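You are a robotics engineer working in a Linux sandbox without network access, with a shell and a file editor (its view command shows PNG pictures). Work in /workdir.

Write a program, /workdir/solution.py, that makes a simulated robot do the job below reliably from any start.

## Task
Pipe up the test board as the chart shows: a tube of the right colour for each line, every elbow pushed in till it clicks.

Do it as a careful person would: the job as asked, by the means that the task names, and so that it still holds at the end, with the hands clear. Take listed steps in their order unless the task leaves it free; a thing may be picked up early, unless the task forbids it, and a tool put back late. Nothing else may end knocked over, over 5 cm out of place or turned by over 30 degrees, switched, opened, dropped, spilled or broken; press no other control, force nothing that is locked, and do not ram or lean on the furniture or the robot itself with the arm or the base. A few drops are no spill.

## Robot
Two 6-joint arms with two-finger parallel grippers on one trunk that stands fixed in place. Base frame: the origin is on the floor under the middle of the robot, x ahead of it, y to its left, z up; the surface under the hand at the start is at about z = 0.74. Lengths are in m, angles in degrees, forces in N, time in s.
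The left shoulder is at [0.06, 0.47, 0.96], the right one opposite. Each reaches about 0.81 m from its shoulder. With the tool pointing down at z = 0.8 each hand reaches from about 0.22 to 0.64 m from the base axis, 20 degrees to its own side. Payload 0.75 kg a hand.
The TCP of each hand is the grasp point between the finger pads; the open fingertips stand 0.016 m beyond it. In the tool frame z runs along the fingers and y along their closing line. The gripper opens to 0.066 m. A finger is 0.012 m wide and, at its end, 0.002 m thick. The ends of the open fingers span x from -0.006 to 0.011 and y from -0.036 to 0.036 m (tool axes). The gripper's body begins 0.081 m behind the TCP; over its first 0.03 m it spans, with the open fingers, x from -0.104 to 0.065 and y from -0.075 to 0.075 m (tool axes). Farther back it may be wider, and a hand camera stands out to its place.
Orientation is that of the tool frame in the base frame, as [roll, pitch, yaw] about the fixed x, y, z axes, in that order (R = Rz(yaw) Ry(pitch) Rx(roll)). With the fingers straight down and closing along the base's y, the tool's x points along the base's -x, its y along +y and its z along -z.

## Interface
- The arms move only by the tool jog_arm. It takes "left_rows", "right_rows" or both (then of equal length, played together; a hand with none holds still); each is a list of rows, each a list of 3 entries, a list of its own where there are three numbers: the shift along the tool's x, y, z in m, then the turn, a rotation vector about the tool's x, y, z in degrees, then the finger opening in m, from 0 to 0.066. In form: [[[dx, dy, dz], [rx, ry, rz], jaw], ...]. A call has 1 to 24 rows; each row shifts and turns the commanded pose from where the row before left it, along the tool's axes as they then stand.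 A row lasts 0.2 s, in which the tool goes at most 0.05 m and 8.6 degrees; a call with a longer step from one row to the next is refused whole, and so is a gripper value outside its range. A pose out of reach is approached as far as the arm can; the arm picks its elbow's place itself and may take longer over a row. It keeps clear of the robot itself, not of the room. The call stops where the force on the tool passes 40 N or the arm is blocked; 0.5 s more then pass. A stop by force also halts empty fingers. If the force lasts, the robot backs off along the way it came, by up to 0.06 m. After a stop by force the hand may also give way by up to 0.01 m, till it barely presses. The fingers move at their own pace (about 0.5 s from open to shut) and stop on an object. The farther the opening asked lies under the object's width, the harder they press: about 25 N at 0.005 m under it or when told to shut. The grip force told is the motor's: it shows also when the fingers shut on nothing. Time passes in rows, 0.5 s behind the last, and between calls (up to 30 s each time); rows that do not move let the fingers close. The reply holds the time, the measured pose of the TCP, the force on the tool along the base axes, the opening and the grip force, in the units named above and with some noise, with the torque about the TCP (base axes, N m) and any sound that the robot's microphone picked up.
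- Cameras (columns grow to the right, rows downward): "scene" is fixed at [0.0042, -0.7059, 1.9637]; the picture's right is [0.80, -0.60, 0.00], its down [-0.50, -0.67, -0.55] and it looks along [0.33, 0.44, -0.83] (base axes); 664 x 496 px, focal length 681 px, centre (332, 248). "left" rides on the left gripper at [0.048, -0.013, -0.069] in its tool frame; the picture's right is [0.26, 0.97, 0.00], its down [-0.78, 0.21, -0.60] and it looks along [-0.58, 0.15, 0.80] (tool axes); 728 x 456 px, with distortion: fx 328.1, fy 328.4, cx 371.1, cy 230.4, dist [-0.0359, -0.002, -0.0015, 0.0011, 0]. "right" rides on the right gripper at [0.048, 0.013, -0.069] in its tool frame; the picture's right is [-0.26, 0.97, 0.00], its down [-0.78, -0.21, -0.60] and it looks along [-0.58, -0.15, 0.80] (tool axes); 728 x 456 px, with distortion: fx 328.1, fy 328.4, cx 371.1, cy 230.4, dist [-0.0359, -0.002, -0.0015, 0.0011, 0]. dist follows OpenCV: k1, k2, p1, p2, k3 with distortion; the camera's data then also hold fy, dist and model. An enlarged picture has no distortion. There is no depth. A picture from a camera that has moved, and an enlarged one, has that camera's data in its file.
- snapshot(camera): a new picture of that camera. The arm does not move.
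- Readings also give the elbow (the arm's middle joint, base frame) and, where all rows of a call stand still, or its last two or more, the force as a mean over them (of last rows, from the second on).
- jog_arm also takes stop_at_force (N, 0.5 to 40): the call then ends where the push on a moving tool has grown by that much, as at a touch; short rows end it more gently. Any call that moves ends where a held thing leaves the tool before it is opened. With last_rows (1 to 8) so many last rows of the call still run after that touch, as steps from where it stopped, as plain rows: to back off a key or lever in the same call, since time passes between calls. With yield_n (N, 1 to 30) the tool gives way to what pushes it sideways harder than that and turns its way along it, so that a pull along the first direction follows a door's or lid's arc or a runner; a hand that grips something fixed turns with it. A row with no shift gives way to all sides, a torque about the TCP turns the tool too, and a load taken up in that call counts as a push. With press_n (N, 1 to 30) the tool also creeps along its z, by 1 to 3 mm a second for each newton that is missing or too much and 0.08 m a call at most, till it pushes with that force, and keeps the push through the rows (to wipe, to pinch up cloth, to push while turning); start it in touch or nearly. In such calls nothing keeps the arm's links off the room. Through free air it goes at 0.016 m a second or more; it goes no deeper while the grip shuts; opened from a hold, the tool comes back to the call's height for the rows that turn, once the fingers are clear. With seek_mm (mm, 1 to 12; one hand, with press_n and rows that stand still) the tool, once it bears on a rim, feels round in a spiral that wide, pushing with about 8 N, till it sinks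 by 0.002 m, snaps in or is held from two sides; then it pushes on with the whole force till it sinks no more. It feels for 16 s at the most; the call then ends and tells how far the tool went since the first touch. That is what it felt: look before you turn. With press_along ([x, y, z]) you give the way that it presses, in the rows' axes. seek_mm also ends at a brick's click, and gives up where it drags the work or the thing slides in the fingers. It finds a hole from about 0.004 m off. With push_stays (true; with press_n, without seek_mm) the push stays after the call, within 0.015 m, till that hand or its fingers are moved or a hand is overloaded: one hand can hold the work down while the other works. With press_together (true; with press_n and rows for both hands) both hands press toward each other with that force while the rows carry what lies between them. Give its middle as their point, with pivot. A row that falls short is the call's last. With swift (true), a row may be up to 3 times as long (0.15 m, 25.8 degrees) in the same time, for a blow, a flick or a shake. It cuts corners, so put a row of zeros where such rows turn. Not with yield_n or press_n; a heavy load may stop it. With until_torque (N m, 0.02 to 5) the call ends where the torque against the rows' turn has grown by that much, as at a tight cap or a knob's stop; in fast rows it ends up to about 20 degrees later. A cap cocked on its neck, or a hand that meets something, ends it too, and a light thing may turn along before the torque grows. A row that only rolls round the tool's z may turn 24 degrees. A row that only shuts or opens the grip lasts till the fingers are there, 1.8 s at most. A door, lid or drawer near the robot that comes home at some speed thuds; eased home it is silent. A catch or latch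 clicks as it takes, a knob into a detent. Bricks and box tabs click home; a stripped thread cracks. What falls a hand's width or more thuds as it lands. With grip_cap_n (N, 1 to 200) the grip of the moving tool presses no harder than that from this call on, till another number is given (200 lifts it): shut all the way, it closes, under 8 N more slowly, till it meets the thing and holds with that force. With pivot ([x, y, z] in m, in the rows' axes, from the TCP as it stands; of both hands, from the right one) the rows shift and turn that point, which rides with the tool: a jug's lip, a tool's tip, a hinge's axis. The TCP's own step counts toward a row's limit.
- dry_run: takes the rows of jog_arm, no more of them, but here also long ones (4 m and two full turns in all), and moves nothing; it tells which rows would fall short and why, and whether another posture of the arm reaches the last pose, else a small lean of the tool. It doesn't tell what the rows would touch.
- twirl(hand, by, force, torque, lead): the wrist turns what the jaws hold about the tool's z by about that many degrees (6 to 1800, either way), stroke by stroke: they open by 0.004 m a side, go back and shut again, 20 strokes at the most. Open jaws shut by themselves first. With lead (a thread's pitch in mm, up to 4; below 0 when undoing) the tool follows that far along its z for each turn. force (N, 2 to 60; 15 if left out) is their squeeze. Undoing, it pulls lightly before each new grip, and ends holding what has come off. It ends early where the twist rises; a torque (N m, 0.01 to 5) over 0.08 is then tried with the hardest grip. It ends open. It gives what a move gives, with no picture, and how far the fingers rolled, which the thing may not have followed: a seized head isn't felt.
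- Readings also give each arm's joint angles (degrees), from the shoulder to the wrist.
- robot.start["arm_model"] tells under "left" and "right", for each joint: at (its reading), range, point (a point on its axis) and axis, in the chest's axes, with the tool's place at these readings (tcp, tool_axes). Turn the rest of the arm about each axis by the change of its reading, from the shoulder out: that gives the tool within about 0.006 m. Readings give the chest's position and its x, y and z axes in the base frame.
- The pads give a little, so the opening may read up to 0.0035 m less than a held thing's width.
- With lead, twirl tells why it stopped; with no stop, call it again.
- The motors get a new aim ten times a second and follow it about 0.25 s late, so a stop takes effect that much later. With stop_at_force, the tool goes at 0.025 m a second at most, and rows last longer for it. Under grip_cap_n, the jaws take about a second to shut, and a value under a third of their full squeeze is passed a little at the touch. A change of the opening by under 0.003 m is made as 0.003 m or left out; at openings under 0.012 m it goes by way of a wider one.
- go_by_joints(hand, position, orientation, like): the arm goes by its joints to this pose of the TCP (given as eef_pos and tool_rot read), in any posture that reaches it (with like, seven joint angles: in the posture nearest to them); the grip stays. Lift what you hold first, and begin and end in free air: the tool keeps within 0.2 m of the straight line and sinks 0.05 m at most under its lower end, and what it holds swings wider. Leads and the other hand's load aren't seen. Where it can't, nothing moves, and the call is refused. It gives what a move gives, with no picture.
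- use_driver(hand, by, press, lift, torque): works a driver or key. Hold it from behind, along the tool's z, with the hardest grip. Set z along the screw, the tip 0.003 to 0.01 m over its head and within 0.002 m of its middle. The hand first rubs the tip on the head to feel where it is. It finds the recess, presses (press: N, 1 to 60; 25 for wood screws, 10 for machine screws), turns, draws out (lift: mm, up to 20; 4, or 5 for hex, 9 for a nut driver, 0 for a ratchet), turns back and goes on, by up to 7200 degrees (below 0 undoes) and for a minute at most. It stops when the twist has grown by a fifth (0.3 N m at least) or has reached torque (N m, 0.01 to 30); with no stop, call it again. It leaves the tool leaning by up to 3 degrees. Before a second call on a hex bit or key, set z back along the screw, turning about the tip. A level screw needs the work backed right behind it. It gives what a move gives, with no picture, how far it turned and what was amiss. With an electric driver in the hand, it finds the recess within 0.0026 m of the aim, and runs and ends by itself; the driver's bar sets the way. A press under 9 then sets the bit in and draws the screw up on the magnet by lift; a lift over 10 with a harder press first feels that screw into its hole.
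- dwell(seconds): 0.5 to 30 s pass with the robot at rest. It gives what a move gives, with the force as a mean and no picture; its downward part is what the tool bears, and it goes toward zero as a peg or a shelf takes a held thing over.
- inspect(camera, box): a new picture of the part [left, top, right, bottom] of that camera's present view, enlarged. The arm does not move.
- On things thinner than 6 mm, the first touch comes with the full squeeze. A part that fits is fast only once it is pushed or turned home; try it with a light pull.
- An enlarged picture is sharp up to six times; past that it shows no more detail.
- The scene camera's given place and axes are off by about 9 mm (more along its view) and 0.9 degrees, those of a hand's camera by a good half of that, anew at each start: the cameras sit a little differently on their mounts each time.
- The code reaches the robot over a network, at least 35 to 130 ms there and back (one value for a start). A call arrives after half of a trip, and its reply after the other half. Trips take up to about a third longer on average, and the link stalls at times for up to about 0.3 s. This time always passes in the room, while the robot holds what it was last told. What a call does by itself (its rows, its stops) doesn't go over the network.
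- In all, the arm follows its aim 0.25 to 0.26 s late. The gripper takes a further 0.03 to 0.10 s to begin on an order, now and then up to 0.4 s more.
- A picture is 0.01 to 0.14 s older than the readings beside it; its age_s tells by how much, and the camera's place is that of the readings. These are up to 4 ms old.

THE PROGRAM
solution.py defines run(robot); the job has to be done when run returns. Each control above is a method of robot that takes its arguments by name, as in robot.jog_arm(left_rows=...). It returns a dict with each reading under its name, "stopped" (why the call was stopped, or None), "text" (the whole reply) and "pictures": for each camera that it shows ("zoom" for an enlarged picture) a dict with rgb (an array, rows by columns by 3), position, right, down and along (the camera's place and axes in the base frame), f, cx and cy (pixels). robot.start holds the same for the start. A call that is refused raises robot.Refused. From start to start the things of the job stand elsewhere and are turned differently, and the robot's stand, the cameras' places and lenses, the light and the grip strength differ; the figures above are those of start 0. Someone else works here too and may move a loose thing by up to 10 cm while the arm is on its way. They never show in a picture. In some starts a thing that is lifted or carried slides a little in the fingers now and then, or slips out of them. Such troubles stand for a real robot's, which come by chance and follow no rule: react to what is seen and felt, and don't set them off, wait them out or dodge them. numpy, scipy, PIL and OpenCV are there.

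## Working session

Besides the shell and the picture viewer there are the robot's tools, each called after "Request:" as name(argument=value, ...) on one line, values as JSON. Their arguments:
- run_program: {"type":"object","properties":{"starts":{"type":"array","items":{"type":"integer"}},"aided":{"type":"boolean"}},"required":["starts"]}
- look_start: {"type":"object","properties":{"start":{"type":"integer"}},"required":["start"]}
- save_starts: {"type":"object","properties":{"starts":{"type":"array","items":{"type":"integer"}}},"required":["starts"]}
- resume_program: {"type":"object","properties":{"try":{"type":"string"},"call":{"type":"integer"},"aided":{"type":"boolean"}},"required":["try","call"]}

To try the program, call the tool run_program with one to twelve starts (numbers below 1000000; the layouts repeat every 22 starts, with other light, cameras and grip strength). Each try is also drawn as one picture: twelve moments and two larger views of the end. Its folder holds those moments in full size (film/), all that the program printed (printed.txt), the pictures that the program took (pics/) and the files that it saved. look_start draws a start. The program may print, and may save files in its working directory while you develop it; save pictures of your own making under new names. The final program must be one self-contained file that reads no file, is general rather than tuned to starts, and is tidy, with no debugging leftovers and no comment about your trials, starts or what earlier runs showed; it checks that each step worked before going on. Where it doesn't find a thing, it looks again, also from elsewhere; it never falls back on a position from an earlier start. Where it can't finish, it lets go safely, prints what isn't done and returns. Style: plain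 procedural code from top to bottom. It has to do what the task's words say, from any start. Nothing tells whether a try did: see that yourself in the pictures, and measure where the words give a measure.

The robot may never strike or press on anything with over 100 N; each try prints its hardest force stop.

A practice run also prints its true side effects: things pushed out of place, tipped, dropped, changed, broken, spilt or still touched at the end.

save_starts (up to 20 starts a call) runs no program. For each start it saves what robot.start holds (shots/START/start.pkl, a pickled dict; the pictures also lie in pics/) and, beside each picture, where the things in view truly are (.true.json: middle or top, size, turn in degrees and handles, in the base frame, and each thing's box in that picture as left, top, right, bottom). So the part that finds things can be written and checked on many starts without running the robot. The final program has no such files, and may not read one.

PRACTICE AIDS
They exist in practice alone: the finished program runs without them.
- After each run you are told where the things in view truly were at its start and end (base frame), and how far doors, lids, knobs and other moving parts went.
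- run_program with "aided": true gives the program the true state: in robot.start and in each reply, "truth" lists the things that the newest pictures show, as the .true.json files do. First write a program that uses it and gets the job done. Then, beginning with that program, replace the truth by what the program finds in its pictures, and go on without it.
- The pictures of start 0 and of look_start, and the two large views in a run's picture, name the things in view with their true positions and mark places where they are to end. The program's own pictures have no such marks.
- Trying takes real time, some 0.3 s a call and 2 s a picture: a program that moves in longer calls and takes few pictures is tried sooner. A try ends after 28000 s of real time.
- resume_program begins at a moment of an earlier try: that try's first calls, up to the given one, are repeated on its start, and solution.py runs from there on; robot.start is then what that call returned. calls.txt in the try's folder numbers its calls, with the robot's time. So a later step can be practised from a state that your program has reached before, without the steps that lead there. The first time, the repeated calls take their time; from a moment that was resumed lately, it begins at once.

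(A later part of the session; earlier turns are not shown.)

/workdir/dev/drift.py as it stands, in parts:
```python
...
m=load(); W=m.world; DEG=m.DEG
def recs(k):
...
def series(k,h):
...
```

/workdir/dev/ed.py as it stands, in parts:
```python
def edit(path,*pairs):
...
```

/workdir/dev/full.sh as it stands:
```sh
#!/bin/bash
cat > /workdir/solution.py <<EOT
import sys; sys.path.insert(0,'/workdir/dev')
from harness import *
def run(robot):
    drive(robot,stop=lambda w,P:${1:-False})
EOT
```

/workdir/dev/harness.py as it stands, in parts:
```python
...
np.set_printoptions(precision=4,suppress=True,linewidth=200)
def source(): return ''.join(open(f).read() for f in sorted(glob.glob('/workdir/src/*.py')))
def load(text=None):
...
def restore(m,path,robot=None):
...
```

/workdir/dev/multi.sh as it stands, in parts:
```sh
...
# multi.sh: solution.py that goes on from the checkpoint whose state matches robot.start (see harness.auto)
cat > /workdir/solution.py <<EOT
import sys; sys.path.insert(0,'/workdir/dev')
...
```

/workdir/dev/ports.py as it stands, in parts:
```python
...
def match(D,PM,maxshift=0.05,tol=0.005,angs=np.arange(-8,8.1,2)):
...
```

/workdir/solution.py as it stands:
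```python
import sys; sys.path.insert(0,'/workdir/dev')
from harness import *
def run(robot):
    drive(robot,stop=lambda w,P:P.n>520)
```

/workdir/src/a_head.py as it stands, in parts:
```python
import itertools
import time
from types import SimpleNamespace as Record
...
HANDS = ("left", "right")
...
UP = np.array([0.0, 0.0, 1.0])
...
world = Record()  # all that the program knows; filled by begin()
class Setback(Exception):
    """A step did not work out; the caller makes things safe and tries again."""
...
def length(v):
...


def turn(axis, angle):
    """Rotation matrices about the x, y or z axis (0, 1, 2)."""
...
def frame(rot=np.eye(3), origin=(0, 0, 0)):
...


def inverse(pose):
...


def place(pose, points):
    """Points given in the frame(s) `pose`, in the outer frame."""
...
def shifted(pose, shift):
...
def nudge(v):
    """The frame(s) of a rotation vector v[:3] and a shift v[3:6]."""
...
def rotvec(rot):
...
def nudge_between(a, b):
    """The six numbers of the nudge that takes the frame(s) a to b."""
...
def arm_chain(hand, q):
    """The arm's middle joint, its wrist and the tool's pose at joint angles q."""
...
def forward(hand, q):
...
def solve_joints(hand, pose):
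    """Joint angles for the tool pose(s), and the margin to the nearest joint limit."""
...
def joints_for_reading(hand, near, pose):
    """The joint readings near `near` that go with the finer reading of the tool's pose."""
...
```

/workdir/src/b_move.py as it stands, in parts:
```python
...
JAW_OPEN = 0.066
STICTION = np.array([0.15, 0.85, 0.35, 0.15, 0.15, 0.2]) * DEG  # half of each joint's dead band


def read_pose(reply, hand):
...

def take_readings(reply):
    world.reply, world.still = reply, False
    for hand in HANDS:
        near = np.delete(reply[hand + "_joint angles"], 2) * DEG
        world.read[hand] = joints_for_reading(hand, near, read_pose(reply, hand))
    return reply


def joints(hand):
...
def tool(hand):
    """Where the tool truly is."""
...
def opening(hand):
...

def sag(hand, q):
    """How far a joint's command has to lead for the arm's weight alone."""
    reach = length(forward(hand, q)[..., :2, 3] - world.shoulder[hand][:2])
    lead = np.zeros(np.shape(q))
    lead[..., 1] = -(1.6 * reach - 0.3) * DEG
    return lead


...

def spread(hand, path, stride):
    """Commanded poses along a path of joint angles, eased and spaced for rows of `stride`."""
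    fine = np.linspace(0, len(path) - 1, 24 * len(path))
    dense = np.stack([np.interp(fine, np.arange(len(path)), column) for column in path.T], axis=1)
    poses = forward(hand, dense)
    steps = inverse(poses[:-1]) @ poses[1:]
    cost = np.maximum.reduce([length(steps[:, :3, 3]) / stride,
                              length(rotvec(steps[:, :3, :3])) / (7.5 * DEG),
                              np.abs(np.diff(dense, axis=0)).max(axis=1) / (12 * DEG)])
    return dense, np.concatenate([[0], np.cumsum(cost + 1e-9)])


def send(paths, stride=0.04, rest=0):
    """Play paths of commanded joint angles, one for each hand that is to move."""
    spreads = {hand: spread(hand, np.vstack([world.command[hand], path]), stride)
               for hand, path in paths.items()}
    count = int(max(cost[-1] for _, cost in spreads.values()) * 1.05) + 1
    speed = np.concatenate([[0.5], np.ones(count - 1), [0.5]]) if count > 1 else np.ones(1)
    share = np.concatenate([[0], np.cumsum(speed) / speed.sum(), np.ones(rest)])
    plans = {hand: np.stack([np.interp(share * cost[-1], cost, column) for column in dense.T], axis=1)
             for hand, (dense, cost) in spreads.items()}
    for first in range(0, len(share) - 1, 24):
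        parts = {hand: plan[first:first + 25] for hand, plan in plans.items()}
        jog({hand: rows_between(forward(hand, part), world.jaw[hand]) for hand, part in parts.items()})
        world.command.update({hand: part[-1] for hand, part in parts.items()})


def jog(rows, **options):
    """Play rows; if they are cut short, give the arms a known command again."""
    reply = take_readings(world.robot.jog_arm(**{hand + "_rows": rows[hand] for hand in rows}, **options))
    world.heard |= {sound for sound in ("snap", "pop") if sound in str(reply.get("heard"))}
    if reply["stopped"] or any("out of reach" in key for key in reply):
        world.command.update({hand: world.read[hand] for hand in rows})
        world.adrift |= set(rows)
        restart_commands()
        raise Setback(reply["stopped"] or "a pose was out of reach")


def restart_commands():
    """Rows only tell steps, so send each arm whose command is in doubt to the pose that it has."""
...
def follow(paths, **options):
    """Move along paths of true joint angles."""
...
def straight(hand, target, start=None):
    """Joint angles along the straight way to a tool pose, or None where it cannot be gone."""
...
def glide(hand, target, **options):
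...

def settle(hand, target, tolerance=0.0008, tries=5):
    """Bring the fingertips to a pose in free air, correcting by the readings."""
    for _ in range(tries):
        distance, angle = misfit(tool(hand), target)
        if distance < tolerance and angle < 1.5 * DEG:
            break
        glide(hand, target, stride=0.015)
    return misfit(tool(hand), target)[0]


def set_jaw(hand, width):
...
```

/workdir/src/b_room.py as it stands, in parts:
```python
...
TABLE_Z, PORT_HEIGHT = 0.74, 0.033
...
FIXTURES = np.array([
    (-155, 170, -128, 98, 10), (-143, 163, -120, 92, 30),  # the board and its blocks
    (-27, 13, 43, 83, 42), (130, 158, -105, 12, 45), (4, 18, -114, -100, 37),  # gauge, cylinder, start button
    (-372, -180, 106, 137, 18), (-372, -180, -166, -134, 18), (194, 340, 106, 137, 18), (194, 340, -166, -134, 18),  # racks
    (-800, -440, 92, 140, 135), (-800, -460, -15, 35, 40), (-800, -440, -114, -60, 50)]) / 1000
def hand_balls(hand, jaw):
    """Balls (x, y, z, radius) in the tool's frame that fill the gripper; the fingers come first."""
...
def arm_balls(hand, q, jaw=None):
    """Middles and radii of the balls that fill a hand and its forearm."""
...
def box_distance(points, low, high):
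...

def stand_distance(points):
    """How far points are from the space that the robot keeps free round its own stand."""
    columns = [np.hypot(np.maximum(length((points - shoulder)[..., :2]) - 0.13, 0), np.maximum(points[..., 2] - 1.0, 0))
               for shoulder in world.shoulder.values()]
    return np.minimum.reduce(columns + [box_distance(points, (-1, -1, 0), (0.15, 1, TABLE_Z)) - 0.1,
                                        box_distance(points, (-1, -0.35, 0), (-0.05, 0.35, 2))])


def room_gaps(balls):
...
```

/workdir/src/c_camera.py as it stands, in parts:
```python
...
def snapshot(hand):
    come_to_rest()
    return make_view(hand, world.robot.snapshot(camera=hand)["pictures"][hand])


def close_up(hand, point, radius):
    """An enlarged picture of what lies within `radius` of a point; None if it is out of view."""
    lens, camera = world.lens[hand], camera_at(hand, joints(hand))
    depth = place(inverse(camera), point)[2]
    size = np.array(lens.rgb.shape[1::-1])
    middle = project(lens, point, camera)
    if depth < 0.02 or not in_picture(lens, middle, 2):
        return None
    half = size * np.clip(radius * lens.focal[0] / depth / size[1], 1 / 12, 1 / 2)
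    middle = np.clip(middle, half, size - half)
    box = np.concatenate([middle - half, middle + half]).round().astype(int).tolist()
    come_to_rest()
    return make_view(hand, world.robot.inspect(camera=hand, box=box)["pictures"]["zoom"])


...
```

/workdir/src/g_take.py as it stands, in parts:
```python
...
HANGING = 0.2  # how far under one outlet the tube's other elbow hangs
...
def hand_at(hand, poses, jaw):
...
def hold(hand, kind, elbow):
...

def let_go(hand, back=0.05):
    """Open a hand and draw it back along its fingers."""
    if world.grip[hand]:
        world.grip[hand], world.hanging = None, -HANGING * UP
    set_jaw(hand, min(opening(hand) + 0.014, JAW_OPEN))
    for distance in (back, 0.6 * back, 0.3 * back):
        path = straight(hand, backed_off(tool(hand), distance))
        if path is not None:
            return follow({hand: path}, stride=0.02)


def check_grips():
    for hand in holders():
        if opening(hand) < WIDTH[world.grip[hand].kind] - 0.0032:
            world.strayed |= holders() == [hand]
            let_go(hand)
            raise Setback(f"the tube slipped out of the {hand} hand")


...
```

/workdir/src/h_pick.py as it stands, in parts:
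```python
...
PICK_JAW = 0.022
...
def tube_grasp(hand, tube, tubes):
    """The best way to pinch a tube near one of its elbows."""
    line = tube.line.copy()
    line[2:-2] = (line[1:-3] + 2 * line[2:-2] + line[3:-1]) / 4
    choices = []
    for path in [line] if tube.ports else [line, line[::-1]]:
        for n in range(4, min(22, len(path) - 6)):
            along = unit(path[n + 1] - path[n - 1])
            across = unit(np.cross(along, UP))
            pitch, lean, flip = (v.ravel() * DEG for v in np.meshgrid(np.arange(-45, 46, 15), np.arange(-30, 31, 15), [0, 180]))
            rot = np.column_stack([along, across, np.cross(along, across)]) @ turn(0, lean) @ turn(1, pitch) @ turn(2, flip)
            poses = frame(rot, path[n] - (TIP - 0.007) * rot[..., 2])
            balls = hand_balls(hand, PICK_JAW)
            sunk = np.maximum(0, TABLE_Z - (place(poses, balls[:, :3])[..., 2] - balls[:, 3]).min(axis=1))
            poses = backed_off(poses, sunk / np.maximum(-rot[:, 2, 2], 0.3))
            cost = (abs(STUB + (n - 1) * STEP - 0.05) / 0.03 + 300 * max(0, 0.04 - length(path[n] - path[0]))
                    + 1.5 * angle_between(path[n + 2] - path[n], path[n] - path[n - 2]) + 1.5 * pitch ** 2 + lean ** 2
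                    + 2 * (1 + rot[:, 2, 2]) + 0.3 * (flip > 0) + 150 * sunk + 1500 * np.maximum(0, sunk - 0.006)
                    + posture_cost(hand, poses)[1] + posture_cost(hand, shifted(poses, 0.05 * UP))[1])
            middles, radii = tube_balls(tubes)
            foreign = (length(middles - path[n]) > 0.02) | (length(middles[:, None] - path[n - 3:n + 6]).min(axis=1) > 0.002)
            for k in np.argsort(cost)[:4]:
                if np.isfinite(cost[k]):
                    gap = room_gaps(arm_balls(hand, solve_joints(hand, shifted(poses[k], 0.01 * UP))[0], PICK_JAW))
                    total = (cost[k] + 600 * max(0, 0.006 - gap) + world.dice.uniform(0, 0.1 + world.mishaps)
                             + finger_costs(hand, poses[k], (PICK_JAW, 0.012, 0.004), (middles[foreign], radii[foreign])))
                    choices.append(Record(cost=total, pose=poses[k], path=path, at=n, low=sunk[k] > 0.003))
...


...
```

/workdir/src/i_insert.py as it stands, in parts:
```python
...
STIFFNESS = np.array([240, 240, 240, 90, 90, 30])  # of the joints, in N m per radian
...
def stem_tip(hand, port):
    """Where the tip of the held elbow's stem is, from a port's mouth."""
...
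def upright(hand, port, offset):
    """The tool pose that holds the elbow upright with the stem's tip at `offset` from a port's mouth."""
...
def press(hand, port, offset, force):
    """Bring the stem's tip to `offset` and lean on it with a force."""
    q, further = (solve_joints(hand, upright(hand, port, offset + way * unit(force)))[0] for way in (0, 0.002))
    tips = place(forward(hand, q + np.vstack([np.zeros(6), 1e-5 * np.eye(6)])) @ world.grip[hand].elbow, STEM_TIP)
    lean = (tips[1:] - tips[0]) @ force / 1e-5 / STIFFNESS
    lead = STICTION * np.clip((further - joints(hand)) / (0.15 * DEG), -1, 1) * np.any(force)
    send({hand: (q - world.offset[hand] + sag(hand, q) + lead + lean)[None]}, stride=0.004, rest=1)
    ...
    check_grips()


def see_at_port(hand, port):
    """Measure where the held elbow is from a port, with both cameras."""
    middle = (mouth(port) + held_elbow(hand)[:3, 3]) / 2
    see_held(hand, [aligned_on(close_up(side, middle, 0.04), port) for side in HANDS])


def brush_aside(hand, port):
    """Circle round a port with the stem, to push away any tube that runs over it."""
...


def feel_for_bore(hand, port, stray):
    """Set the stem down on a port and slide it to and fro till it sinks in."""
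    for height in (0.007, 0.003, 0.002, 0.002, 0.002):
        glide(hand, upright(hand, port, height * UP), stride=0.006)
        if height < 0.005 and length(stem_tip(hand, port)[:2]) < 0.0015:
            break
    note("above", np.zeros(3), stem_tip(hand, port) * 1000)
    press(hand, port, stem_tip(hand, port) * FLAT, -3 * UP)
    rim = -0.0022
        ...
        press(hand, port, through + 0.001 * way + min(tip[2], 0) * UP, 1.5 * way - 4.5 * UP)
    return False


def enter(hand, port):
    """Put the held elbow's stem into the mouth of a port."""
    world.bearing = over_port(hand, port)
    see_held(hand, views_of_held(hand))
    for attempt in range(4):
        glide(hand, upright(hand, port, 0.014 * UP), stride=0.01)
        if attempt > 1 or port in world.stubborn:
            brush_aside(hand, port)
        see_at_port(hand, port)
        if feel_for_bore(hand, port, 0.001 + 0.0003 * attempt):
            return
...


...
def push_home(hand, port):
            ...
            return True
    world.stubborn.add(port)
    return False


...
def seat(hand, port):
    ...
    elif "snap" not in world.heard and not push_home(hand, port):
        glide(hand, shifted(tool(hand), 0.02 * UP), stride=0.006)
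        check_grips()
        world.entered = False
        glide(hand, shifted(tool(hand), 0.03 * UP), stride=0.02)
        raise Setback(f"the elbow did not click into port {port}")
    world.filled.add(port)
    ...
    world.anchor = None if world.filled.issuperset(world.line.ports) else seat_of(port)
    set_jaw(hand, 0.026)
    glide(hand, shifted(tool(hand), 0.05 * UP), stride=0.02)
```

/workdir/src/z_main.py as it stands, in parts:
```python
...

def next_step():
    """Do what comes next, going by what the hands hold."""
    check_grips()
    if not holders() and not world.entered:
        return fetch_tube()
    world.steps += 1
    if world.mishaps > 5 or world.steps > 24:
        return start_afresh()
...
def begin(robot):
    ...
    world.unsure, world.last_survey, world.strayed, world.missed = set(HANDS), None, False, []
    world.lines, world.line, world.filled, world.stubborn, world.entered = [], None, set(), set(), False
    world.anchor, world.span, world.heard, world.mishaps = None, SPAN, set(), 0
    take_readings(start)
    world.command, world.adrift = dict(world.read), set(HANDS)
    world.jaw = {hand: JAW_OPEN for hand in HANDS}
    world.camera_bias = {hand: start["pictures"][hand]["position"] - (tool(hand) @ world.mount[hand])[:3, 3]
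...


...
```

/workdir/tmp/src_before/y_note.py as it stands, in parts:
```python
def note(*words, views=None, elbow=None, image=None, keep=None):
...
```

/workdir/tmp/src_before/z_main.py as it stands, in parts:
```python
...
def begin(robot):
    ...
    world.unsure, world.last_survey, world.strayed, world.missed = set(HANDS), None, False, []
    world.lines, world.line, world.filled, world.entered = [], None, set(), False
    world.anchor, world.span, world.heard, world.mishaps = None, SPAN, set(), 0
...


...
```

```bash
cd /workdir && cat > tmp/t.py <<'E'
from drift import *
import sys
for k in ('034_start0','034_start1','034_start4','034_start3','036_start23','036_start26'):
  for h in ('left','right'):
    S=series(k,h); X=[]; stops=[n for n,q,lead,tau,stop,moved,sag in S if stop]
    for n,q,lead,tau,stop,moved,sag in S:
        C=m.forward(h,q+lead-sag); T=m.forward(h,q)
        if moved and T[2,3]>0.85: X.append(np.r_[n,(C[:3,3]-T[:3,3])*1000,m.rotvec(C[:3,:3]@T[:3,:3].T)/DEG])
    X=np.array(X); out=[]
    for a in range(0,1250,200):
        x=X[(X[:,0]>=a)&(X[:,0]<a+200)]
        if len(x)>5: out.append('%d,%d,%d'%tuple(np.mean(x[:,1:4],axis=0).round())+'|%.1f,%.1f,%.1f'%tuple(np.mean(x[:,4:],axis=0)))
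    print(k,h[0],stops[:3],'  '.join(out))
E
dev/py tmp/t.py; grep -n "world.command" tmp/src_before/z_main.py
```

```text
034_start0 l [] 2,0,-3|0.5,0.0,0.1  3,0,-4|0.4,0.1,0.2  2,-1,3|-0.4,-0.2,0.1  2,-1,7|-0.7,-0.6,-0.0  2,-2,6|-0.7,-0.5,-0.0  2,-2,5|-0.8,-0.5,0.0  0,-1,5|-0.7,-0.5,0.0
034_start0 r [] 1,1,-2|-0.1,0.3,-0.0  2,0,0|-0.1,0.3,0.1  3,-1,1|-0.0,0.3,0.1  4,-1,2|0.1,0.3,-0.0  4,1,2|0.0,0.3,0.1  3,1,4|0.2,0.4,0.1  3,1,5|0.4,0.3,0.2
034_start1 l [] 1,-1,-2|0.2,0.4,-0.0  2,-2,-4|0.4,0.6,-0.1  3,-2,-2|0.6,0.4,0.0
034_start1 r [] 0,0,-4|-0.5,0.1,0.0  2,-1,-5|-0.6,-0.0,0.0
034_start4 l [] 0,0,-1|0.6,-0.1,0.0  -1,0,-1|0.6,-0.3,0.1  0,0,-1|0.7,-0.3,-0.0
034_start4 r [] 1,1,-2|-0.3,0.3,-0.0  0,1,0|-0.1,0.3,-0.0  0,2,0|-0.1,0.3,-0.1
034_start3 l [] 0,1,-4|0.2,0.4,0.1  1,1,-3|0.1,0.2,0.1
034_start3 r [] 0,0,-2|-0.1,0.1,0.1  0,0,-5|-0.3,0.3,-0.0
036_start23 l [] 2,-1,6|-0.5,-0.7,-0.1  2,-2,7|-0.7,-0.7,-0.1  3,-3,5|-0.4,-0.7,-0.1
036_start23 r [] 1,0,6|0.6,-0.7,0.0  2,-1,7|0.7,-0.7,-0.1  2,-3,9|0.8,-0.8,-0.2
036_start26 l [338, 341] 1,0,6|-0.6,-0.7,0.1  -1,0,7|-0.6,-0.6,-0.1  -5,1,6|-0.6,-0.6,-0.3
036_start26 r [338, 341] 1,2,6|0.4,-0.8,0.1  2,1,6|0.5,-0.6,-0.1  2,0,4|0.3,-0.7,-0.0
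186:    world.command = dict(world.read)
```

```bash
cd /workdir && cat > dev/sagfit.py <<'E'
from drift import *
def jac(h,q):
    P=m.forward(h,q+np.vstack([np.zeros(6),1e-5*np.eye(6)]))
    return np.hstack([P[1:,:3,3]-P[0,:3,3],m.rotvec(P[1:,:3,:3]@P[0,:3,:3].T)])/1e-5
def data(k,h,nmax=9999):
    "free moves: n, q read, believed lead, last direction of each joint"
    restore(m,f'/workdir/runs/{k}/end.pkl'); out=[]
    for a in recs(k):
        r=a['r']; rows=a['kw'].get(h+'_rows')
        if not rows or r['stopped'] or a['n']>nmax: continue
        q=m.joints_for_reading(h,np.delete(r[h+'_joint angles'],2)*DEG,m.read_pose(r,h))
        C=[m.forward(h,a['cmd'][h])]
        for row in rows: C.append(C[-1]@m.frame(m.Rotation.from_rotvec(np.array(row[1])*DEG).as_matrix(),row[0]))
        Q=m.solve_joints(h,np.array(C))[0]
        if m.forward(h,q)[2,3]<0.85: continue
        half=m.STICTION*1.5+0.2*DEG; lo=Q[0]-half; hi=Q[0]+half
        for c in Q: lo=np.clip(lo,c-half,c+half); hi=np.clip(hi,c-half,c+half)
        way=np.where(hi-lo<1e-6,np.sign(Q[-1]-lo)*(np.abs(Q[-1]-lo)>0.95*half),0)
        out.append((a['n'],q,Q[-1]-q,way,jac(h,q)))
    return out
if __name__=='__main__':
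  import sys
  for k in sorted(glob.glob('/workdir/runs/'+sys.argv[1]+'*')):
   k=k.split('/')[-1]
   for h in m.HANDS:
    D=data(k,h,int(sys.argv[2]))
    if len(D)<30: continue
    s=''
    for j in range(6):
        d=[x for x in D if x[3][j]]
        A=np.array([[x[4][j,2],x[3][j]]+([1] if len(sys.argv)>3 else []) for x in d]); y=np.array([x[2][j] for x in d])/DEG
        if j==0: A[:,0]=1
        c=np.linalg.lstsq(A,y,rcond=None)[0]; s+=f' |{j+1}: '+' '.join('%.2f'%v for v in c)+' ~%.2f'%np.std(y-A@c)
    print(k[9:],h[0],len(D),s)
E
dev/py dev/sagfit.py 036 300; dev/py dev/sagfit.py 036 300 c
```

```text
23 l 69  |1: -0.08 0.13 ~0.16 |2: 1.51 0.72 ~0.30 |3: 1.78 0.48 ~0.37 |4: 2.57 0.26 ~0.23 |5: 0.85 0.25 ~0.24 |6: 0.00 0.20 ~0.30
23 r 74  |1: -0.06 0.14 ~0.16 |2: 2.29 0.74 ~0.24 |3: 0.50 0.49 ~0.31 |4: 2.78 0.32 ~0.25 |5: 1.74 0.27 ~0.22 |6: 0.00 0.23 ~0.38
26 l 71  |1: -0.08 0.19 ~0.16 |2: 2.10 0.62 ~0.32 |3: 0.82 0.37 ~0.56 |4: 2.61 0.24 ~0.20 |5: 3.20 0.13 ~0.32 |6: 0.00 0.14 ~0.25
26 r 79  |1: 0.12 0.15 ~0.11 |2: 1.77 0.70 ~0.28 |3: 1.99 0.48 ~0.38 |4: 2.51 0.24 ~0.23 |5: -0.09 0.21 ~0.26 |6: 0.00 0.19 ~0.34
23 l 69  |1: -0.04 0.13 -0.04 ~0.16 |2: 2.99 0.80 0.73 ~0.27 |3: -0.63 0.47 -0.88 ~0.35 |4: 2.55 0.25 -0.02 ~0.23 |5: 0.48 0.25 -0.06 ~0.24 |6: 0.00 0.19 -0.10 ~0.30
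23 r 74  |1: -0.03 0.14 -0.03 ~0.16 |2: 2.44 0.75 0.07 ~0.24 |3: 0.09 0.50 -0.14 ~0.31 |4: 2.78 0.31 -0.02 ~0.25 |5: 1.65 0.27 -0.12 ~0.22 |6: 0.00 0.23 0.03 ~0.38
26 l 71  |1: -0.04 0.19 -0.04 ~0.16 |2: 2.48 0.64 0.19 ~0.32 |3: 1.25 0.37 0.15 ~0.56 |4: 2.82 0.23 0.09 ~0.20 |5: 2.93 0.13 -0.07 ~0.32 |6: 0.00 0.14 -0.05 ~0.25
26 r 79  |1: 0.06 0.15 0.06 ~0.11 |2: 1.55 0.69 -0.10 ~0.28 |3: 0.49 0.49 -0.49 ~0.37 |4: 2.43 0.25 0.04 ~0.23 |5: -0.20 0.20 0.05 ~0.26 |6: 0.00 0.22 0.11 ~0.34
```

```bash
cd /workdir && cat > tmp/t.py <<'E'
from sagfit import *
def levers(h,q):
    mid,wr,P=m.arm_chain(h,q+np.vstack([np.zeros(6),1e-5*np.eye(6)]))
    Z=np.column_stack([P[:,2,3],wr[:,2],mid[:,2],P[:,2,0]*0.1]); return (Z[1:]-Z[0])/1e-5
ALL={}
for k in ('036_start23','036_start26'):
    for h in m.HANDS: ALL[k,h]=[(x,levers(h,x[1])) for x in data(k,h)]
C=[]
for j in range(6):
  for cols in ([0],[0,1],[0,1,2],[0,1,2,3]):
    d=[(x,L) for D in ALL.values() for x,L in D if x[3][j] and x[0]<300]
    A=np.array([np.r_[L[j,cols],x[3][j]] for x,L in d]); y=np.array([x[2][j] for x,L in d])/DEG
    c=np.linalg.lstsq(A,y,rcond=1e-4)[0]; print(j+1,c.round(2),'~%.2f'%np.std(y-A@c),end='   ')
  print(); C.append(c)
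C=np.array(C)
for (k,h),D in ALL.items():
    out=[]
    for x,L in D:
        if np.all(x[3]):
            res=x[2]-((L*C[:,:4]).sum(1)+C[:,4]*x[3])*DEG; v=res@x[4]; out.append(np.r_[x[0],v[:3]*1000,v[3:]/DEG])
    out=np.array(out); print(k,h)
    for i in range(0,len(out),8): print('   ',out[i,0],out[i:i+8,1:].mean(0).round(1),out[i:i+8,1:].std(0).round(1))
E
dev/py tmp/t.py
```

```text
1 [0.   0.15] ~0.17   1 [0.   0.   0.15] ~0.17   1 [0.   0.   0.   0.15] ~0.17   1 [0.   0.   0.   0.   0.15] ~0.17   
2 [1.93 0.69] ~0.32   2 [0.91 1.16 0.71] ~0.32   2 [1.1  0.46 1.41 0.75] ~0.31   2 [1.08 0.5  1.38 0.1  0.75] ~0.31   
3 [1.26 0.46] ~0.47   3 [0.07 1.47 0.46] ~0.46   3 [0.07 1.47 0.   0.46] ~0.46   3 [0.05 1.5  0.   0.15 0.46] ~0.46   
4 [2.62 0.26] ~0.24   4 [2.62 0.   0.26] ~0.24   4 [2.62 0.   0.   0.26] ~0.24   4 [ 2.65  0.    0.   -0.52  0.27] ~0.23   
5 [1.29 0.22] ~0.28   5 [1.29 0.   0.22] ~0.28   5 [1.29 0.   0.   0.22] ~0.28   5 [ 1.31  0.    0.   -0.61  0.22] ~0.28   
6 [0.   0.19] ~0.34   6 [0.   0.   0.19] ~0.34   6 [0.   0.   0.   0.19] ~0.34   6 [ 0.   -0.    0.   -2.61  0.18] ~0.32   
036_start23 left
    6.0 [-0.  -0.3  0.2 -0.   0.   0. ] [0.7 0.7 1.3 0.3 0.1 0.1]
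    22.0 [ 0.8  0.1 -0.8 -0.   0.1  0. ] [1.4 0.9 1.7 0.2 0.1 0.2]
    80.0 [ 1.6  0.4 -0.8  0.1 -0.  -0.1] [1.1 0.7 1.2 0.1 0.2 0.1]
    99.0 [ 1.6  0.3 -0.6  0.1  0.   0. ] [1.1 0.7 1.4 0.2 0.1 0.2]
    218.0 [ 1.5 -0.8  0.1  0.  -0.2 -0. ] [0.7 0.5 1.6 0.1 0.2 0.1]
    336.0 [ 1.9 -0.9 -0.4 -0.  -0.3 -0.1] [0.6 0.9 1.9 0.2 0.2 0.1]
    420.0 [ 1.5 -2.2 -0.6  0.1 -0.1 -0.2] [1.3 0.6 1.2 0.1 0.2 0.1]
    513.0 [ 3.1 -1.5 -2.  -0.  -0.1  0.1] [0. 0. 0. 0. 0. 0.]
036_start23 right
    3.0 [-0.4 -0.2 -0.3  0.1  0.  -0.1] [0.5 0.9 1.  0.1 0.1 0.2]
    40.0 [-0.2 -0.7 -0.7  0.1  0.  -0.1] [1.  1.2 1.9 0.2 0.2 0.2]
    62.0 [ 0.  -0.6  0.   0.  -0.1  0. ] [0.8 1.4 1.3 0.2 0.2 0.1]
    118.0 [-0.  -0.3 -0.6  0.2 -0.  -0.1] [0.6 1.2 1.6 0.2 0.2 0.2]
    194.0 [-0.2 -1.  -0.1  0.  -0.1 -0.3] [0.7 0.5 0.6 0.2 0.2 0.1]
    259.0 [-0.2 -1.9  0.9  0.  -0.1 -0.1] [1.1 0.4 0.9 0.2 0.1 0.1]
    324.0 [ 0.9 -2.2  1.4  0.2 -0.1 -0.2] [0.9 1.2 1.9 0.2 0.2 0.3]
    375.0 [ 0.7 -2.8  0.6  0.2 -0.2 -0.2] [0.7 0.5 0.8 0.1 0.1 0.2]
    407.0 [ 0.4 -2.8  1.7  0.2 -0.1 -0.1] [1.1 0.8 1.9 0.1 0.2 0.2]
    483.0 [ 1.  -2.9  1.9  0.3 -0.  -0.3] [0.6 0.5 0.8 0.1 0.2 0.1]
036_start26 left
    4.0 [ 0.2  0.4 -0.2 -0.1  0.1  0.2] [0.6 0.5 0.8 0.2 0.1 0.1]
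    20.0 [ 0.2 -0.1 -0.8 -0.   0.1  0.1] [1.1 1.1 1.4 0.1 0.2 0.1]
    77.0 [ 0.3  0.3 -0.2 -0.  -0.   0.1] [0.4 0.8 1.6 0.1 0.2 0.1]
    129.0 [-0.4  1.1 -0.6 -0.1  0.   0.1] [0.8 0.8 1.7 0.1 0.3 0.1]
    187.0 [-1.   1.2  0.5 -0.1 -0.   0. ] [1.7 0.6 1.1 0.2 0.2 0.2]
    365.0 [-4.4  0.2 -1.1  0.2  0.3 -0.2] [0.8 1.1 0.9 0.1 0.1 0.1]
    399.0 [-3.8  0.7 -0.7  0.2  0.1 -0.3] [0.8 0.9 1.9 0.2 0.2 0.2]
    437.0 [-4.8  0.6 -1.5  0.2  0.1 -0.4] [1.3 1.1 1.3 0.2 0.1 0.1]
    496.0 [-5.8  0.3 -1.   0.2  0.  -0.4] [1.  0.5 1.3 0.1 0.1 0.2]
036_start26 right
    3.0 [-0.4  0.6 -0.3  0.1  0.1  0. ] [0.4 0.6 0.9 0.1 0.2 0.1]
    42.0 [-0.4  1.  -0.7 -0.   0.  -0.1] [0.8 0.7 2.  0.2 0.2 0.2]
    106.0 [-0.2  1.8  0.5  0.1 -0.   0. ] [0.8 0.8 1.2 0.1 0.2 0.1]
    144.0 [-0.   0.9  0.1 -0.  -0.1 -0. ] [0.6 0.7 0.8 0.2 0.2 0.1]
    172.0 [ 0.2  1.   1.   0.   0.1 -0.1] [0.4 0.8 1.3 0.1 0.1 0.1]
    246.0 [-0.1  1.   1.1 -0.1 -0.  -0.1] [0.6 1.2 1.4 0.2 0.2 0.1]
    328.0 [-0.4 -0.7  1.1 -0.  -0.1 -0.1] [0.5 0.7 1.1 0.2 0.2 0.1]
    386.0 [ 0.1 -0.9  0.7  0.1 -0.  -0.1] [1.  0.7 1.2 0.2 0.2 0.1]
    422.0 [-0.5 -0.   0.6 -0.1 -0.2  0. ] [0.6 0.5 1.6 0.3 0.3 0.2]
    458.0 [ 0.4 -1.  -0.6  0.  -0.2 -0. ] [0.9 0.4 1.  0.  0.2 0.1]
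```

```bash
cd /workdir && cat > tmp/t.py <<'E'
from sagfit import *
R=m.Rotation
def step(row,mode):
    t,r=np.array(row[0]),np.array(row[1])
    if mode[0]: t=t.round(mode[0])
    if mode[1]: r=r.round(mode[1])
    return m.frame(R.from_rotvec(r*DEG).as_matrix(),t)
for k,h in (('036_start23','left'),('036_start23','right'),('036_start26','left')):
    restore(m,f'/workdir/runs/{k}/end.pkl'); rec=recs(k)
    for mode in ((0,0),(4,0),(0,1),(0,2),(4,1),(4,2),(5,2)):
        T=m.forward(h,rec[0]['cmd'][h]); out=[]; last=0
        for a in rec:
            B=m.forward(h,a['cmd'][h])
            if a['n']>last+120 and a['n']<520: last=a['n']; out.append(f"{a['n']}: {((B[:3,3]-T[:3,3])*1000).round(1)}")
            for row in a['kw'].get(h+'_rows') or []: T=T@step(row,mode)
        print(k,h,mode,*out)
E
dev/py tmp/t.py
```

```text
036_start23 left (0, 0) 121: [-0. -0.  0.] 243: [ 0. -0.  0.] 364: [ 0. -0.  0.] 485: [ 0. -0.  0.]
036_start23 left (4, 0) 121: [ 1.2  0.3 -0.3] 243: [ 1.1 -0.9 -0.5] 364: [ 1.8 -1.  -1. ] 485: [ 1.6 -1.7 -0.8]
036_start23 left (0, 1) 121: [2.  0.8 6.8] 243: [-5.9  3.2 -4.6] 364: [-6.1  4.  -5. ] 485: [-5.7 -1.8 -2.4]
036_start23 left (0, 2) 121: [ 0.2  0.1 -0.4] 243: [ 0.1  0.3 -0.2] 364: [-0.5  0.3 -0.5] 485: [-0.8 -0.2 -0.1]
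036_start23 left (4, 1) 121: [3.2 1.1 6.5] 243: [-4.8  2.3 -5.1] 364: [-4.2  3.  -6. ] 485: [-4.1 -3.5 -3.2]
036_start23 left (4, 2) 121: [ 1.4  0.4 -0.7] 243: [ 1.2 -0.5 -0.7] 364: [ 1.3 -0.7 -1.5] 485: [ 0.7 -1.9 -1. ]
036_start23 left (5, 2) 121: [ 0.3  0.  -0.4] 243: [ 0.1  0.2 -0.2] 364: [-0.6  0.2 -0.4] 485: [-0.9 -0.3 -0.2]
036_start23 right (0, 0) 121: [0. 0. 0.] 243: [ 0.  0. -0.] 364: [ 0.  0. -0.] 485: [-0.  0. -0.]
036_start23 right (4, 0) 121: [-0.1 -1.  -0.4] 243: [-0.2 -1.4 -0.1] 364: [ 0.4 -2.6  0.7] 485: [ 0.6 -2.8  1.2]
036_start23 right (0, 1) 121: [ 2.6 -2.  -1.9] 243: [ 1.2 -1.  -0.1] 364: [-6.2 -1.4 -3.5] 485: [1.7 3.4 3.3]
036_start23 right (0, 2) 121: [ 0.1  0.1 -0.4] 243: [ 0.3  0.  -0.3] 364: [ 0.5  0.3 -0.1] 485: [-0.  -0.1 -0.5]
036_start23 right (4, 1) 121: [ 2.4 -3.1 -2.3] 243: [ 0.9 -2.4 -0.3] 364: [-5.8 -4.1 -2.9] 485: [2.3 0.6 4.5]
036_start23 right (4, 2) 121: [-0.  -1.  -0.8] 243: [ 0.1 -1.4 -0.4] 364: [ 1.  -2.4  0.6] 485: [ 0.6 -2.9  0.7]
036_start23 right (5, 2) 121: [ 0.2  0.1 -0.4] 243: [ 0.4  0.1 -0.2] 364: [ 0.6  0.3 -0.1] 485: [ 0.  -0.1 -0.5]
036_start26 left (0, 0) 121: [ 0. -0.  0.] 242: [ 0. -0.  0.] 363: [ 0. -0.  0.] 488: [ 0. -0.  0.]
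036_start26 left (4, 0) 121: [-0.   0.6  0.1] 242: [-0.2  0.8  0.1] 363: [-1.5  1.4 -0.6] 488: [-2.4  0.9 -1.1]
036_start26 left (0, 1) 121: [1.3 1.5 1.5] 242: [5.2 3.4 5.2] 363: [ 2.7 -0.3  1.8] 488: [3.2 2.1 6.3]
036_start26 left (0, 2) 121: [-0.1  0.1 -0.4] 242: [0.  0.3 0.2] 363: [-0.2 -0.1  0. ] 488: [-0.3  0.1 -0.1]
036_start26 left (4, 1) 121: [1.3 2.1 1.5] 242: [5.  4.3 5.3] 363: [1.2 1.1 1.2] 488: [0.8 3.  5.1]
036_start26 left (4, 2) 121: [-0.2  0.7 -0.3] 242: [-0.2  1.2  0.3] 363: [-1.8  1.3 -0.6] 488: [-2.7  1.  -1.2]
036_start26 left (5, 2) 121: [-0.2  0.1 -0.4] 242: [-0.1  0.4  0.1] 363: [-0.3 -0.1 -0.1] 488: [-0.2  0.1 -0.3]
```

```bash
cd /workdir && cat > dev/sagfit.py <<'E'
from drift import *
def levers(h,q):
    mid,wr,P=m.arm_chain(h,q+np.vstack([np.zeros(6),1e-5*np.eye(6)]))
    Z=np.column_stack([P[:,2,3],wr[:,2],mid[:,2],P[:,2,0]*0.1]); J=np.hstack([P[1:,:3,3]-P[0,:3,3],m.rotvec(P[1:,:3,:3]@P[0,:3,:3].T)])/1e-5
    return (Z[1:]-Z[0])/1e-5,J
def data(k,h,mode=0):
    "free moves up to the first stop: n, q read, lead, last direction of each joint, levers, jacobian, last step"
    restore(m,f'/workdir/runs/{k}/end.pkl'); out=[]; rec=recs(k); T=m.forward(h,rec[0]['cmd'][h])
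    for a in rec:
        r=a['r']; rows=a['kw'].get(h+'_rows')
        if r['stopped']: break
        if not rows: continue
        q=m.joints_for_reading(h,np.delete(r[h+'_joint angles'],2)*DEG,m.read_pose(r,h)); C=[T]
        for row in rows: C.append(C[-1]@m.frame(m.Rotation.from_rotvec((np.array(row[1]).round(mode) if mode else np.array(row[1]))*DEG).as_matrix(),np.array(row[0]).round(4)))
        T=C[-1]; Q=m.solve_joints(h,np.array(C))[0]
        if m.forward(h,q)[2,3]<0.85: continue
        half=m.STICTION*1.5+0.2*DEG; lo=Q[0]-half; hi=Q[0]+half
        for c in Q: lo=np.clip(lo,c-half,c+half); hi=np.clip(hi,c-half,c+half)
        way=np.where(hi-lo<1e-6,np.sign(Q[-1]-lo)*(np.abs(Q[-1]-lo)>0.95*half),0)
        out.append((a['n'],q,Q[-1]-q,way,*levers(h,q),Q[-1]-Q[-2]))
    return out
if __name__=='__main__':
  import sys
  for mode in (0,2):
    ALL={(k,h):data(k.split('/')[-1],h,mode) for k in sorted(glob.glob('/workdir/runs/'+sys.argv[1]+'*')) for h in m.HANDS}
    for j in range(6):
      for cols,sp in (([0],0),([0,1,2,3],0),([0,1,2,3],1)):
        d=[x for D in ALL.values() for x in D if x[3][j]]
        A=np.array([np.r_[x[4][j,cols],x[3][j],[x[6][j]/DEG]*sp] for x in d]); y=np.array([x[2][j] for x in d])/DEG
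        c=np.linalg.lstsq(A,y,rcond=1e-4)[0]; print(j+1,c.round(2),'~%.2f'%np.std(y-A@c),end='   ')
      print()
E
dev/py dev/sagfit.py 036
```

```text
1 [0.   0.14] ~0.14   1 [0.   0.   0.   0.   0.14] ~0.14   1 [ 0.   -0.   -0.    0.    0.13  0.01] ~0.14   
2 [1.9  0.71] ~0.26   2 [ 1.17  0.5   1.03 -0.12  0.75] ~0.25   2 [ 1.07  0.6   1.17 -0.11  0.7   0.04] ~0.24   
3 [1.28 0.49] ~0.36   3 [ 0.34  1.19 -0.    0.21  0.48] ~0.35   3 [ 0.57  0.84 -0.    0.11  0.41  0.05] ~0.35   
4 [2.88 0.24] ~0.27   4 [ 2.92  0.    0.   -0.38  0.24] ~0.27   4 [ 2.46  0.    0.   -0.13  0.14  0.07] ~0.25   
5 [1.47 0.2 ] ~0.24   5 [ 1.53 -0.    0.   -0.5   0.2 ] ~0.24   5 [ 1.46 -0.    0.   -0.52  0.15  0.06] ~0.24   
6 [0.   0.18] ~0.33   6 [ 0.    0.    0.   -2.3   0.18] ~0.31   6 [ 0.   -0.    0.   -2.16  0.1   0.04] ~0.30   
1 [0.   0.14] ~0.13   1 [0.   0.   0.   0.   0.14] ~0.13   1 [ 0.    0.   -0.    0.    0.13  0.01] ~0.13   
2 [1.87 0.72] ~0.25   2 [ 1.27  0.27  1.28 -0.14  0.76] ~0.24   2 [ 1.17  0.36  1.41 -0.14  0.71  0.04] ~0.23   
3 [1.43 0.5 ] ~0.34   3 [ 0.15  1.62 -0.    0.15  0.49] ~0.33   3 [0.36 1.3  0.   0.06 0.42 0.04] ~0.33   
4 [2.44 0.24] ~0.24   4 [ 2.5   0.    0.   -0.53  0.24] ~0.24   4 [ 2.1  -0.   -0.   -0.31  0.15  0.06] ~0.22   
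5 [1.1 0.2] ~0.23   5 [ 1.13 -0.    0.   -0.24  0.2 ] ~0.23   5 [ 1.05  0.    0.   -0.26  0.13  0.07] ~0.23   
6 [0.  0.2] ~0.30   6 [ 0.    0.    0.   -1.77  0.19] ~0.29   6 [ 0.   -0.    0.   -1.64  0.12  0.03] ~0.28   
```

```bash
cd /workdir && cat > tmp/e.py <<'E'
from ed import edit
edit('b_move.py',
('STICTION = np.array([0.15, 0.85, 0.35, 0.15, 0.15, 0.2]) * DEG  # half of each joint\'s dead band\n',
 'STICTION = np.array([0.14, 0.75, 0.43, 0.18, 0.16, 0.16]) * DEG  # half of each joint\'s dead band\n'
 'SAG = np.array([0, 1.9, 1.4, 2.5, 1.2, 0]) * DEG  # how far each joint gives way for a metre of lever\n'),
(('def sag(hand, q):','def spread('),'''def slopes(hand, q, point=(0, 0, 0)):
    """How a point of the tool moves with each joint."""
    spots = place(forward(hand, q + 1e-5 * np.eye(7, 6, -1)), point)
    return (spots[1:] - spots[0]) / 1e-5


def sag(hand, q):
    """How far each joint's command has to lead for the arm's weight alone."""
    return SAG * slopes(hand, q)[:, 2]


def rows_through(hand, path):
    """Rows that take a hand's command along joint angles; what rounding drops from a row goes into the next."""
    pose, rows = forward(hand, world.command[hand]), []
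    for target in forward(hand, path):
        step = nudge_between(pose, target)
        shift, twist = step[3:].round(4), (step[:3] / DEG).round(1)
        rows.append([shift.tolist(), twist.tolist(), world.jaw[hand]])
        pose = pose @ nudge(np.append(twist * DEG, shift))
    world.command[hand] = solve_joints(hand, pose)[0]
    return rows


'''),
(('    for first in range(0, len(share) - 1, 24):','def jog('),'''    for first in range(1, len(share), 24):
        jog({hand: rows_through(hand, plan[first:first + 24]) for hand, plan in plans.items()})


'''),
('''        world.command.update({hand: world.read[hand] for hand in rows})
        world.adrift |= set(rows)
''','''        world.command, world.adrift = dict(world.read), set(HANDS)
'''))
edit('b_room.py',
('def stand_distance(','''def floor_under(balls, margin):
    """The height of the highest fixed thing under each ball, or within a margin of it."""
    spots = place(inverse(world.board), balls[0])[..., None, :2]
    near = box_distance(spots, FIXTURES[:, [0, 2]], FIXTURES[:, [1, 3]]) < balls[1][:, None] + margin
    return TABLE_Z + (near * FIXTURES[:, 4]).max(axis=-1)


def stand_distance('''))
edit('h_pick.py',
('''            balls = hand_balls(hand, PICK_JAW)
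            sunk = np.maximum(0, TABLE_Z - (place(poses, balls[:, :3])[..., 2] - balls[:, 3]).min(axis=1))
''','''            balls = hand_at(hand, poses, PICK_JAW)
            sunk = np.maximum(0, (floor_under(balls, 0.003) + balls[1] - balls[0][..., 2]).max(axis=1))
'''))
edit('i_insert.py',
('''    tips = place(forward(hand, q + np.vstack([np.zeros(6), 1e-5 * np.eye(6)])) @ world.grip[hand].elbow, STEM_TIP)
    lean = (tips[1:] - tips[0]) @ force / 1e-5 / STIFFNESS
''','''    lean = slopes(hand, q, place(world.grip[hand].elbow, STEM_TIP)) @ force / STIFFNESS
'''),
(('def brush_aside(','def feel_for_bore('),'''def hover(hand, port, height):
    """Bring the stem's tip just over a port."""
    for _ in range(4):
        glide(hand, upright(hand, port, height * UP), stride=0.006)
        if length(stem_tip(hand, port) - height * UP) < 0.0015:
            break


def brush_aside(hand, port):
    """Circle round a port with the stem, to push away any tube that runs over it."""
    hover(hand, port, 0.004)
    start = world.dice.uniform(0, 2 * np.pi)
    circle = [0.011 * turn(2, start + angle)[:, 0] for angle in np.arange(0, 400, 30) * DEG]
    q, margin = solve_joints(hand, np.array([upright(hand, port, spot + 0.003 * UP) for spot in circle + [0]]))
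    note("hover", stem_tip(hand, port) * 1000)
    follow({hand: q[margin > -2 * DEG]}, stride=0.005)
    note("brushed", stem_tip(hand, port) * 1000)


'''),
('''    for height in (0.007, 0.003, 0.002, 0.002, 0.002):
        glide(hand, upright(hand, port, height * UP), stride=0.006)
        if height < 0.005 and length(stem_tip(hand, port)[:2]) < 0.0015:
            break
''','''    hover(hand, port, 0.002)
'''),
('''        if attempt > 1 or port in world.stubborn:
            brush_aside(hand, port)
        see_at_port(hand, port)
''','''        see_at_port(hand, port)
        brush_aside(hand, port)
'''),
('''    world.stubborn.add(port)
    return False
''','''    return False


def pull_out(hand, port):
    """Draw an elbow that will not click straight out of its port."""
    for force in (5, 10, 15, 20):
        press(hand, port, stem_tip(hand, port), force * UP)
        if stem_tip(hand, port)[2] > -0.003:
            world.entered = False
            return glide(hand, shifted(tool(hand), 0.04 * UP), stride=0.01)
    press(hand, port, stem_tip(hand, port), np.zeros(3))
'''),
('''        glide(hand, shifted(tool(hand), 0.02 * UP), stride=0.006)
        check_grips()
        world.entered = False
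        glide(hand, shifted(tool(hand), 0.03 * UP), stride=0.02)
''','''        pull_out(hand, port)
'''))
edit('z_main.py',
('''def next_step():
    """Do what comes next, going by what the hands hold."""
    check_grips()
''','''def next_step():
    """Do what comes next, going by what the hands hold."""
    check_grips()
    for hand in HANDS:
        if not world.grip[hand] and room_gaps(arm_balls(hand, joints(hand))) < 0.015:
            glide(hand, shifted(tool(hand), 0.04 * UP), stride=0.02)
'''),
('world.lines, world.line, world.filled, world.stubborn, world.entered = [], None, set(), set(), False','world.lines, world.line, world.filled, world.entered = [], None, set(), False'))
E
dev/py tmp/e.py; grep -n "stubborn\|rows_between\|1e-5 \* np.eye" src/*.py; cat dev/fake.py | head -50
```

```text
src/a_head.py:157:    poses = forward(hand, near + np.vstack([np.zeros(6), 1e-5 * np.eye(6)]))
src/b_move.py:37:    spots = place(forward(hand, q + 1e-5 * np.eye(7, 6, -1)), point)
"""Offline stand-in: the arms follow exactly, pictures are not taken."""
from harness import *
class Fake:
    n=0; steps=0; quiet=False
    def say(s,*a):
        if not s.quiet: print('    ',*a)
def offline(m,cp):
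    restore(m,cp); w=m.world; w.robot=Fake(); w.span=m.SPAN
    def follow(paths,**o):
        for h,p in paths.items(): w.read[h]=p[-1]-w.offset[h]
    def set_jaw(h,x): w.jaw[h]=x; w.reply[h+'_opening']=x
    m.follow=follow; m.set_jaw=set_jaw
    return w
def why(m,post,jaws={}):
    w=m.world; both={h:post.get(h,m.joints(h)) for h in m.HANDS}; out={}
    b={h:m.arm_balls(h,both[h],jaws.get(h)) for h in m.HANDS}
    out['arms']=m.ball_gaps(b['left'],b['right'])
    for h in m.HANDS: out['room'+h[0]]=m.room_gaps(b[h]); out['jm'+h[0]]=m.joint_margin(h,both[h])
    hs=[h for h in m.HANDS if w.grip[h]]; ends=[m.outlet(h,both[h]) for h in hs]
    if hs:
        hangs=len(ends)==1 and w.anchor is None
        if len(ends)==1: ends.append(ends[0]+w.hanging if hangs else w.anchor)
        sh=np.linspace(0,1,24); ch=ends[1]-ends[0]; tube=ends[0][...,None,:]+sh[:,None]*ch[...,None,:],0.004+0.015*sh*hangs
        for h in m.HANDS: out['tube'+h[0]]=m.ball_gaps(tube,b[h])
        for h,way in zip(hs,(1,-1)): out['cone'+h[0]]=np.sum(way*m.unit(ch)*m.forward(h,both[h])[...,:3,2],axis=-1)
        out['span']=m.room_gaps(tube) if hangs else m.length(ch)
    return out
def show(d): return ' '.join(f'{k}={float(np.min(v)):.3f}' for k,v in d.items())
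```

```bash
cd /workdir && cat > tmp/e.py <<'E'
from ed import edit
edit('a_head.py',('import itertools\n','''"""Pipe up the pneumatic test board as its chart shows.

The hand cameras find the board, calibrate the arms on its ports and read the chart. Each tube is
then pinched off the table and passed between the hands till one holds an elbow by its body and the
other the far elbow by its stem. The first hand feels for the port's bore and pushes till it hears
the click, takes the second elbow over and seats it in the same way. Every step is checked by
picture, grip or sound; after a setback the work goes on from what the hands hold and the cameras see.

Lengths are in metres and angles in radians; a pose is a 4 x 4 matrix.
"""
import itertools
'''))
edit('b_move.py',
('''    reply = take_readings(world.robot.jog_arm(**{hand + "_rows": rows[hand] for hand in rows}, **options))
    world.heard |= {sound for sound in ("snap", "pop") if sound in str(reply.get("heard"))}
    if reply["stopped"] or any("out of reach" in key for key in reply):
        world.command, world.adrift = dict(world.read), set(HANDS)
        restart_commands()
        raise Setback(reply["stopped"] or "a pose was out of reach")
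''','''    try:
        reply = take_readings(world.robot.jog_arm(**{hand + "_rows": rows[hand] for hand in rows}, **options))
        trouble = reply["stopped"] or next((key for key in reply if "out of reach" in key), None)
    except world.robot.Refused as refusal:
        trouble = str(refusal)
    if trouble:
        world.command, world.adrift = dict(world.read), set(HANDS)
        restart_commands()
        raise Setback(trouble)
'''),
('''def take_readings(reply):
    world.reply, world.still = reply, False
''','''def listen(reply):
    """Keep in mind that an elbow was heard to click home or to pop out."""
    world.heard |= {sound for sound in ("snap", "pop") if sound in str(reply.get("heard"))}
    return reply


def take_readings(reply):
    world.reply, world.still = listen(reply), False
'''),
('def settle(','''def draw_back(hand, shift):
    """Shift a hand as far along a way as its arm allows."""
    for share in (1, 0.6, 0.3):
        path = straight(hand, shifted(tool(hand), share * shift))
        if path is not None:
            return follow({hand: path}, stride=0.02)


def settle('''))
edit('c_camera.py',('world.robot.snapshot(camera=hand)[','listen(world.robot.snapshot(camera=hand))['),('world.robot.inspect(camera=hand, box=box)[','listen(world.robot.inspect(camera=hand, box=box))['))
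edit('g_take.py',(('def let_go(','def check_grips'),'''def let_go(hand):
    """Open a hand and draw it back along its fingers."""
    if world.grip[hand]:
        world.grip[hand], world.hanging = None, -HANGING * UP
    set_jaw(hand, min(opening(hand) + 0.014, JAW_OPEN))
    draw_back(hand, -0.05 * tool(hand)[:3, 2])


'''))
edit('z_main.py',('            glide(hand, shifted(tool(hand), 0.04 * UP), stride=0.02)\n','            draw_back(hand, 0.04 * UP)\n'))
edit('i_insert.py',('''    set_jaw(hand, 0.026)
    glide(hand, shifted(tool(hand), 0.05 * UP), stride=0.02)
''','''    set_jaw(hand, 0.026)
    draw_back(hand, 0.05 * UP)
'''))
E
dev/py tmp/e.py; grep -n "let_go(" src/*.py | grep -v "let_go(hand)\|let_go(taker)\|let_go(holder)\|let_go(picker)"; cat > dev/build.py <<'E'
"""build the self-contained program from the parts"""
import glob,re,ast,sys
text=''.join(open(f).read() for f in sorted(glob.glob('/workdir/src/*.py')) if 'y_note' not in f)
text=''.join(l for l in text.splitlines(True) if not re.match(r'\s+(note\(|checkpoint\(\))',l))
text=re.sub(r'\n{4,}','\n\n\n',text); text=re.sub(r'([^\n])\n\n# ----',r'\1\n\n\n# ----',text)
tree=ast.parse(text)
import builtins
top={n.name for n in tree.body if isinstance(n,(ast.FunctionDef,ast.ClassDef))}|{t.id for n in tree.body if isinstance(n,ast.Assign) for x in n.targets for t in ast.walk(x) if isinstance(t,ast.Name)}
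top|={(a.asname or a.name) for n in tree.body if isinstance(n,(ast.Import,ast.ImportFrom)) for a in n.names}
used={n.id for n in ast.walk(tree) if isinstance(n,ast.Name) and isinstance(n.ctx,ast.Load)}
print('unused:',top-used-{'run'})
for f in tree.body:
    if isinstance(f,ast.FunctionDef):
        st={n.id for n in ast.walk(f) if isinstance(n,ast.Name) and isinstance(n.ctx,ast.Store)}|{a.arg for n in ast.walk(f) if isinstance(n,ast.arguments) for a in n.args+[x for x in (n.kwarg,n.vararg) if x]}|{n.name for n in ast.walk(f) if isinstance(n,(ast.FunctionDef,ast.ExceptHandler)) and n is not f and n.name}
        ld={n.id for n in ast.walk(f) if isinstance(n,ast.Name) and isinstance(n.ctx,ast.Load)}
        if ld-st-top-set(dir(builtins)): print(f.name,'unknown',ld-st-top-set(dir(builtins)))
        if st-ld-{'_'}: print(f.name,'unused local',st-ld-{'_'})
        if st&top: print(f.name,'shadows',st&top)
open(sys.argv[1] if len(sys.argv)>1 else '/workdir/solution.py','w').write(text); print(len(text.splitlines()),'lines, longest',max(map(len,text.splitlines())))
E
python3 dev/build.py tmp/built.py
```

```text
unused: set()
ray_gaps shadows {'eye'}
match_elbow shadows {'eye'}
read_chart unused local {'error'}
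prepare unused local {'setback'}
work unused local {'setback'}
2307 lines, longest 143
```

```bash
cd /workdir && bash dev/full.sh "P.n>1600"
```

```text
(no output)
```

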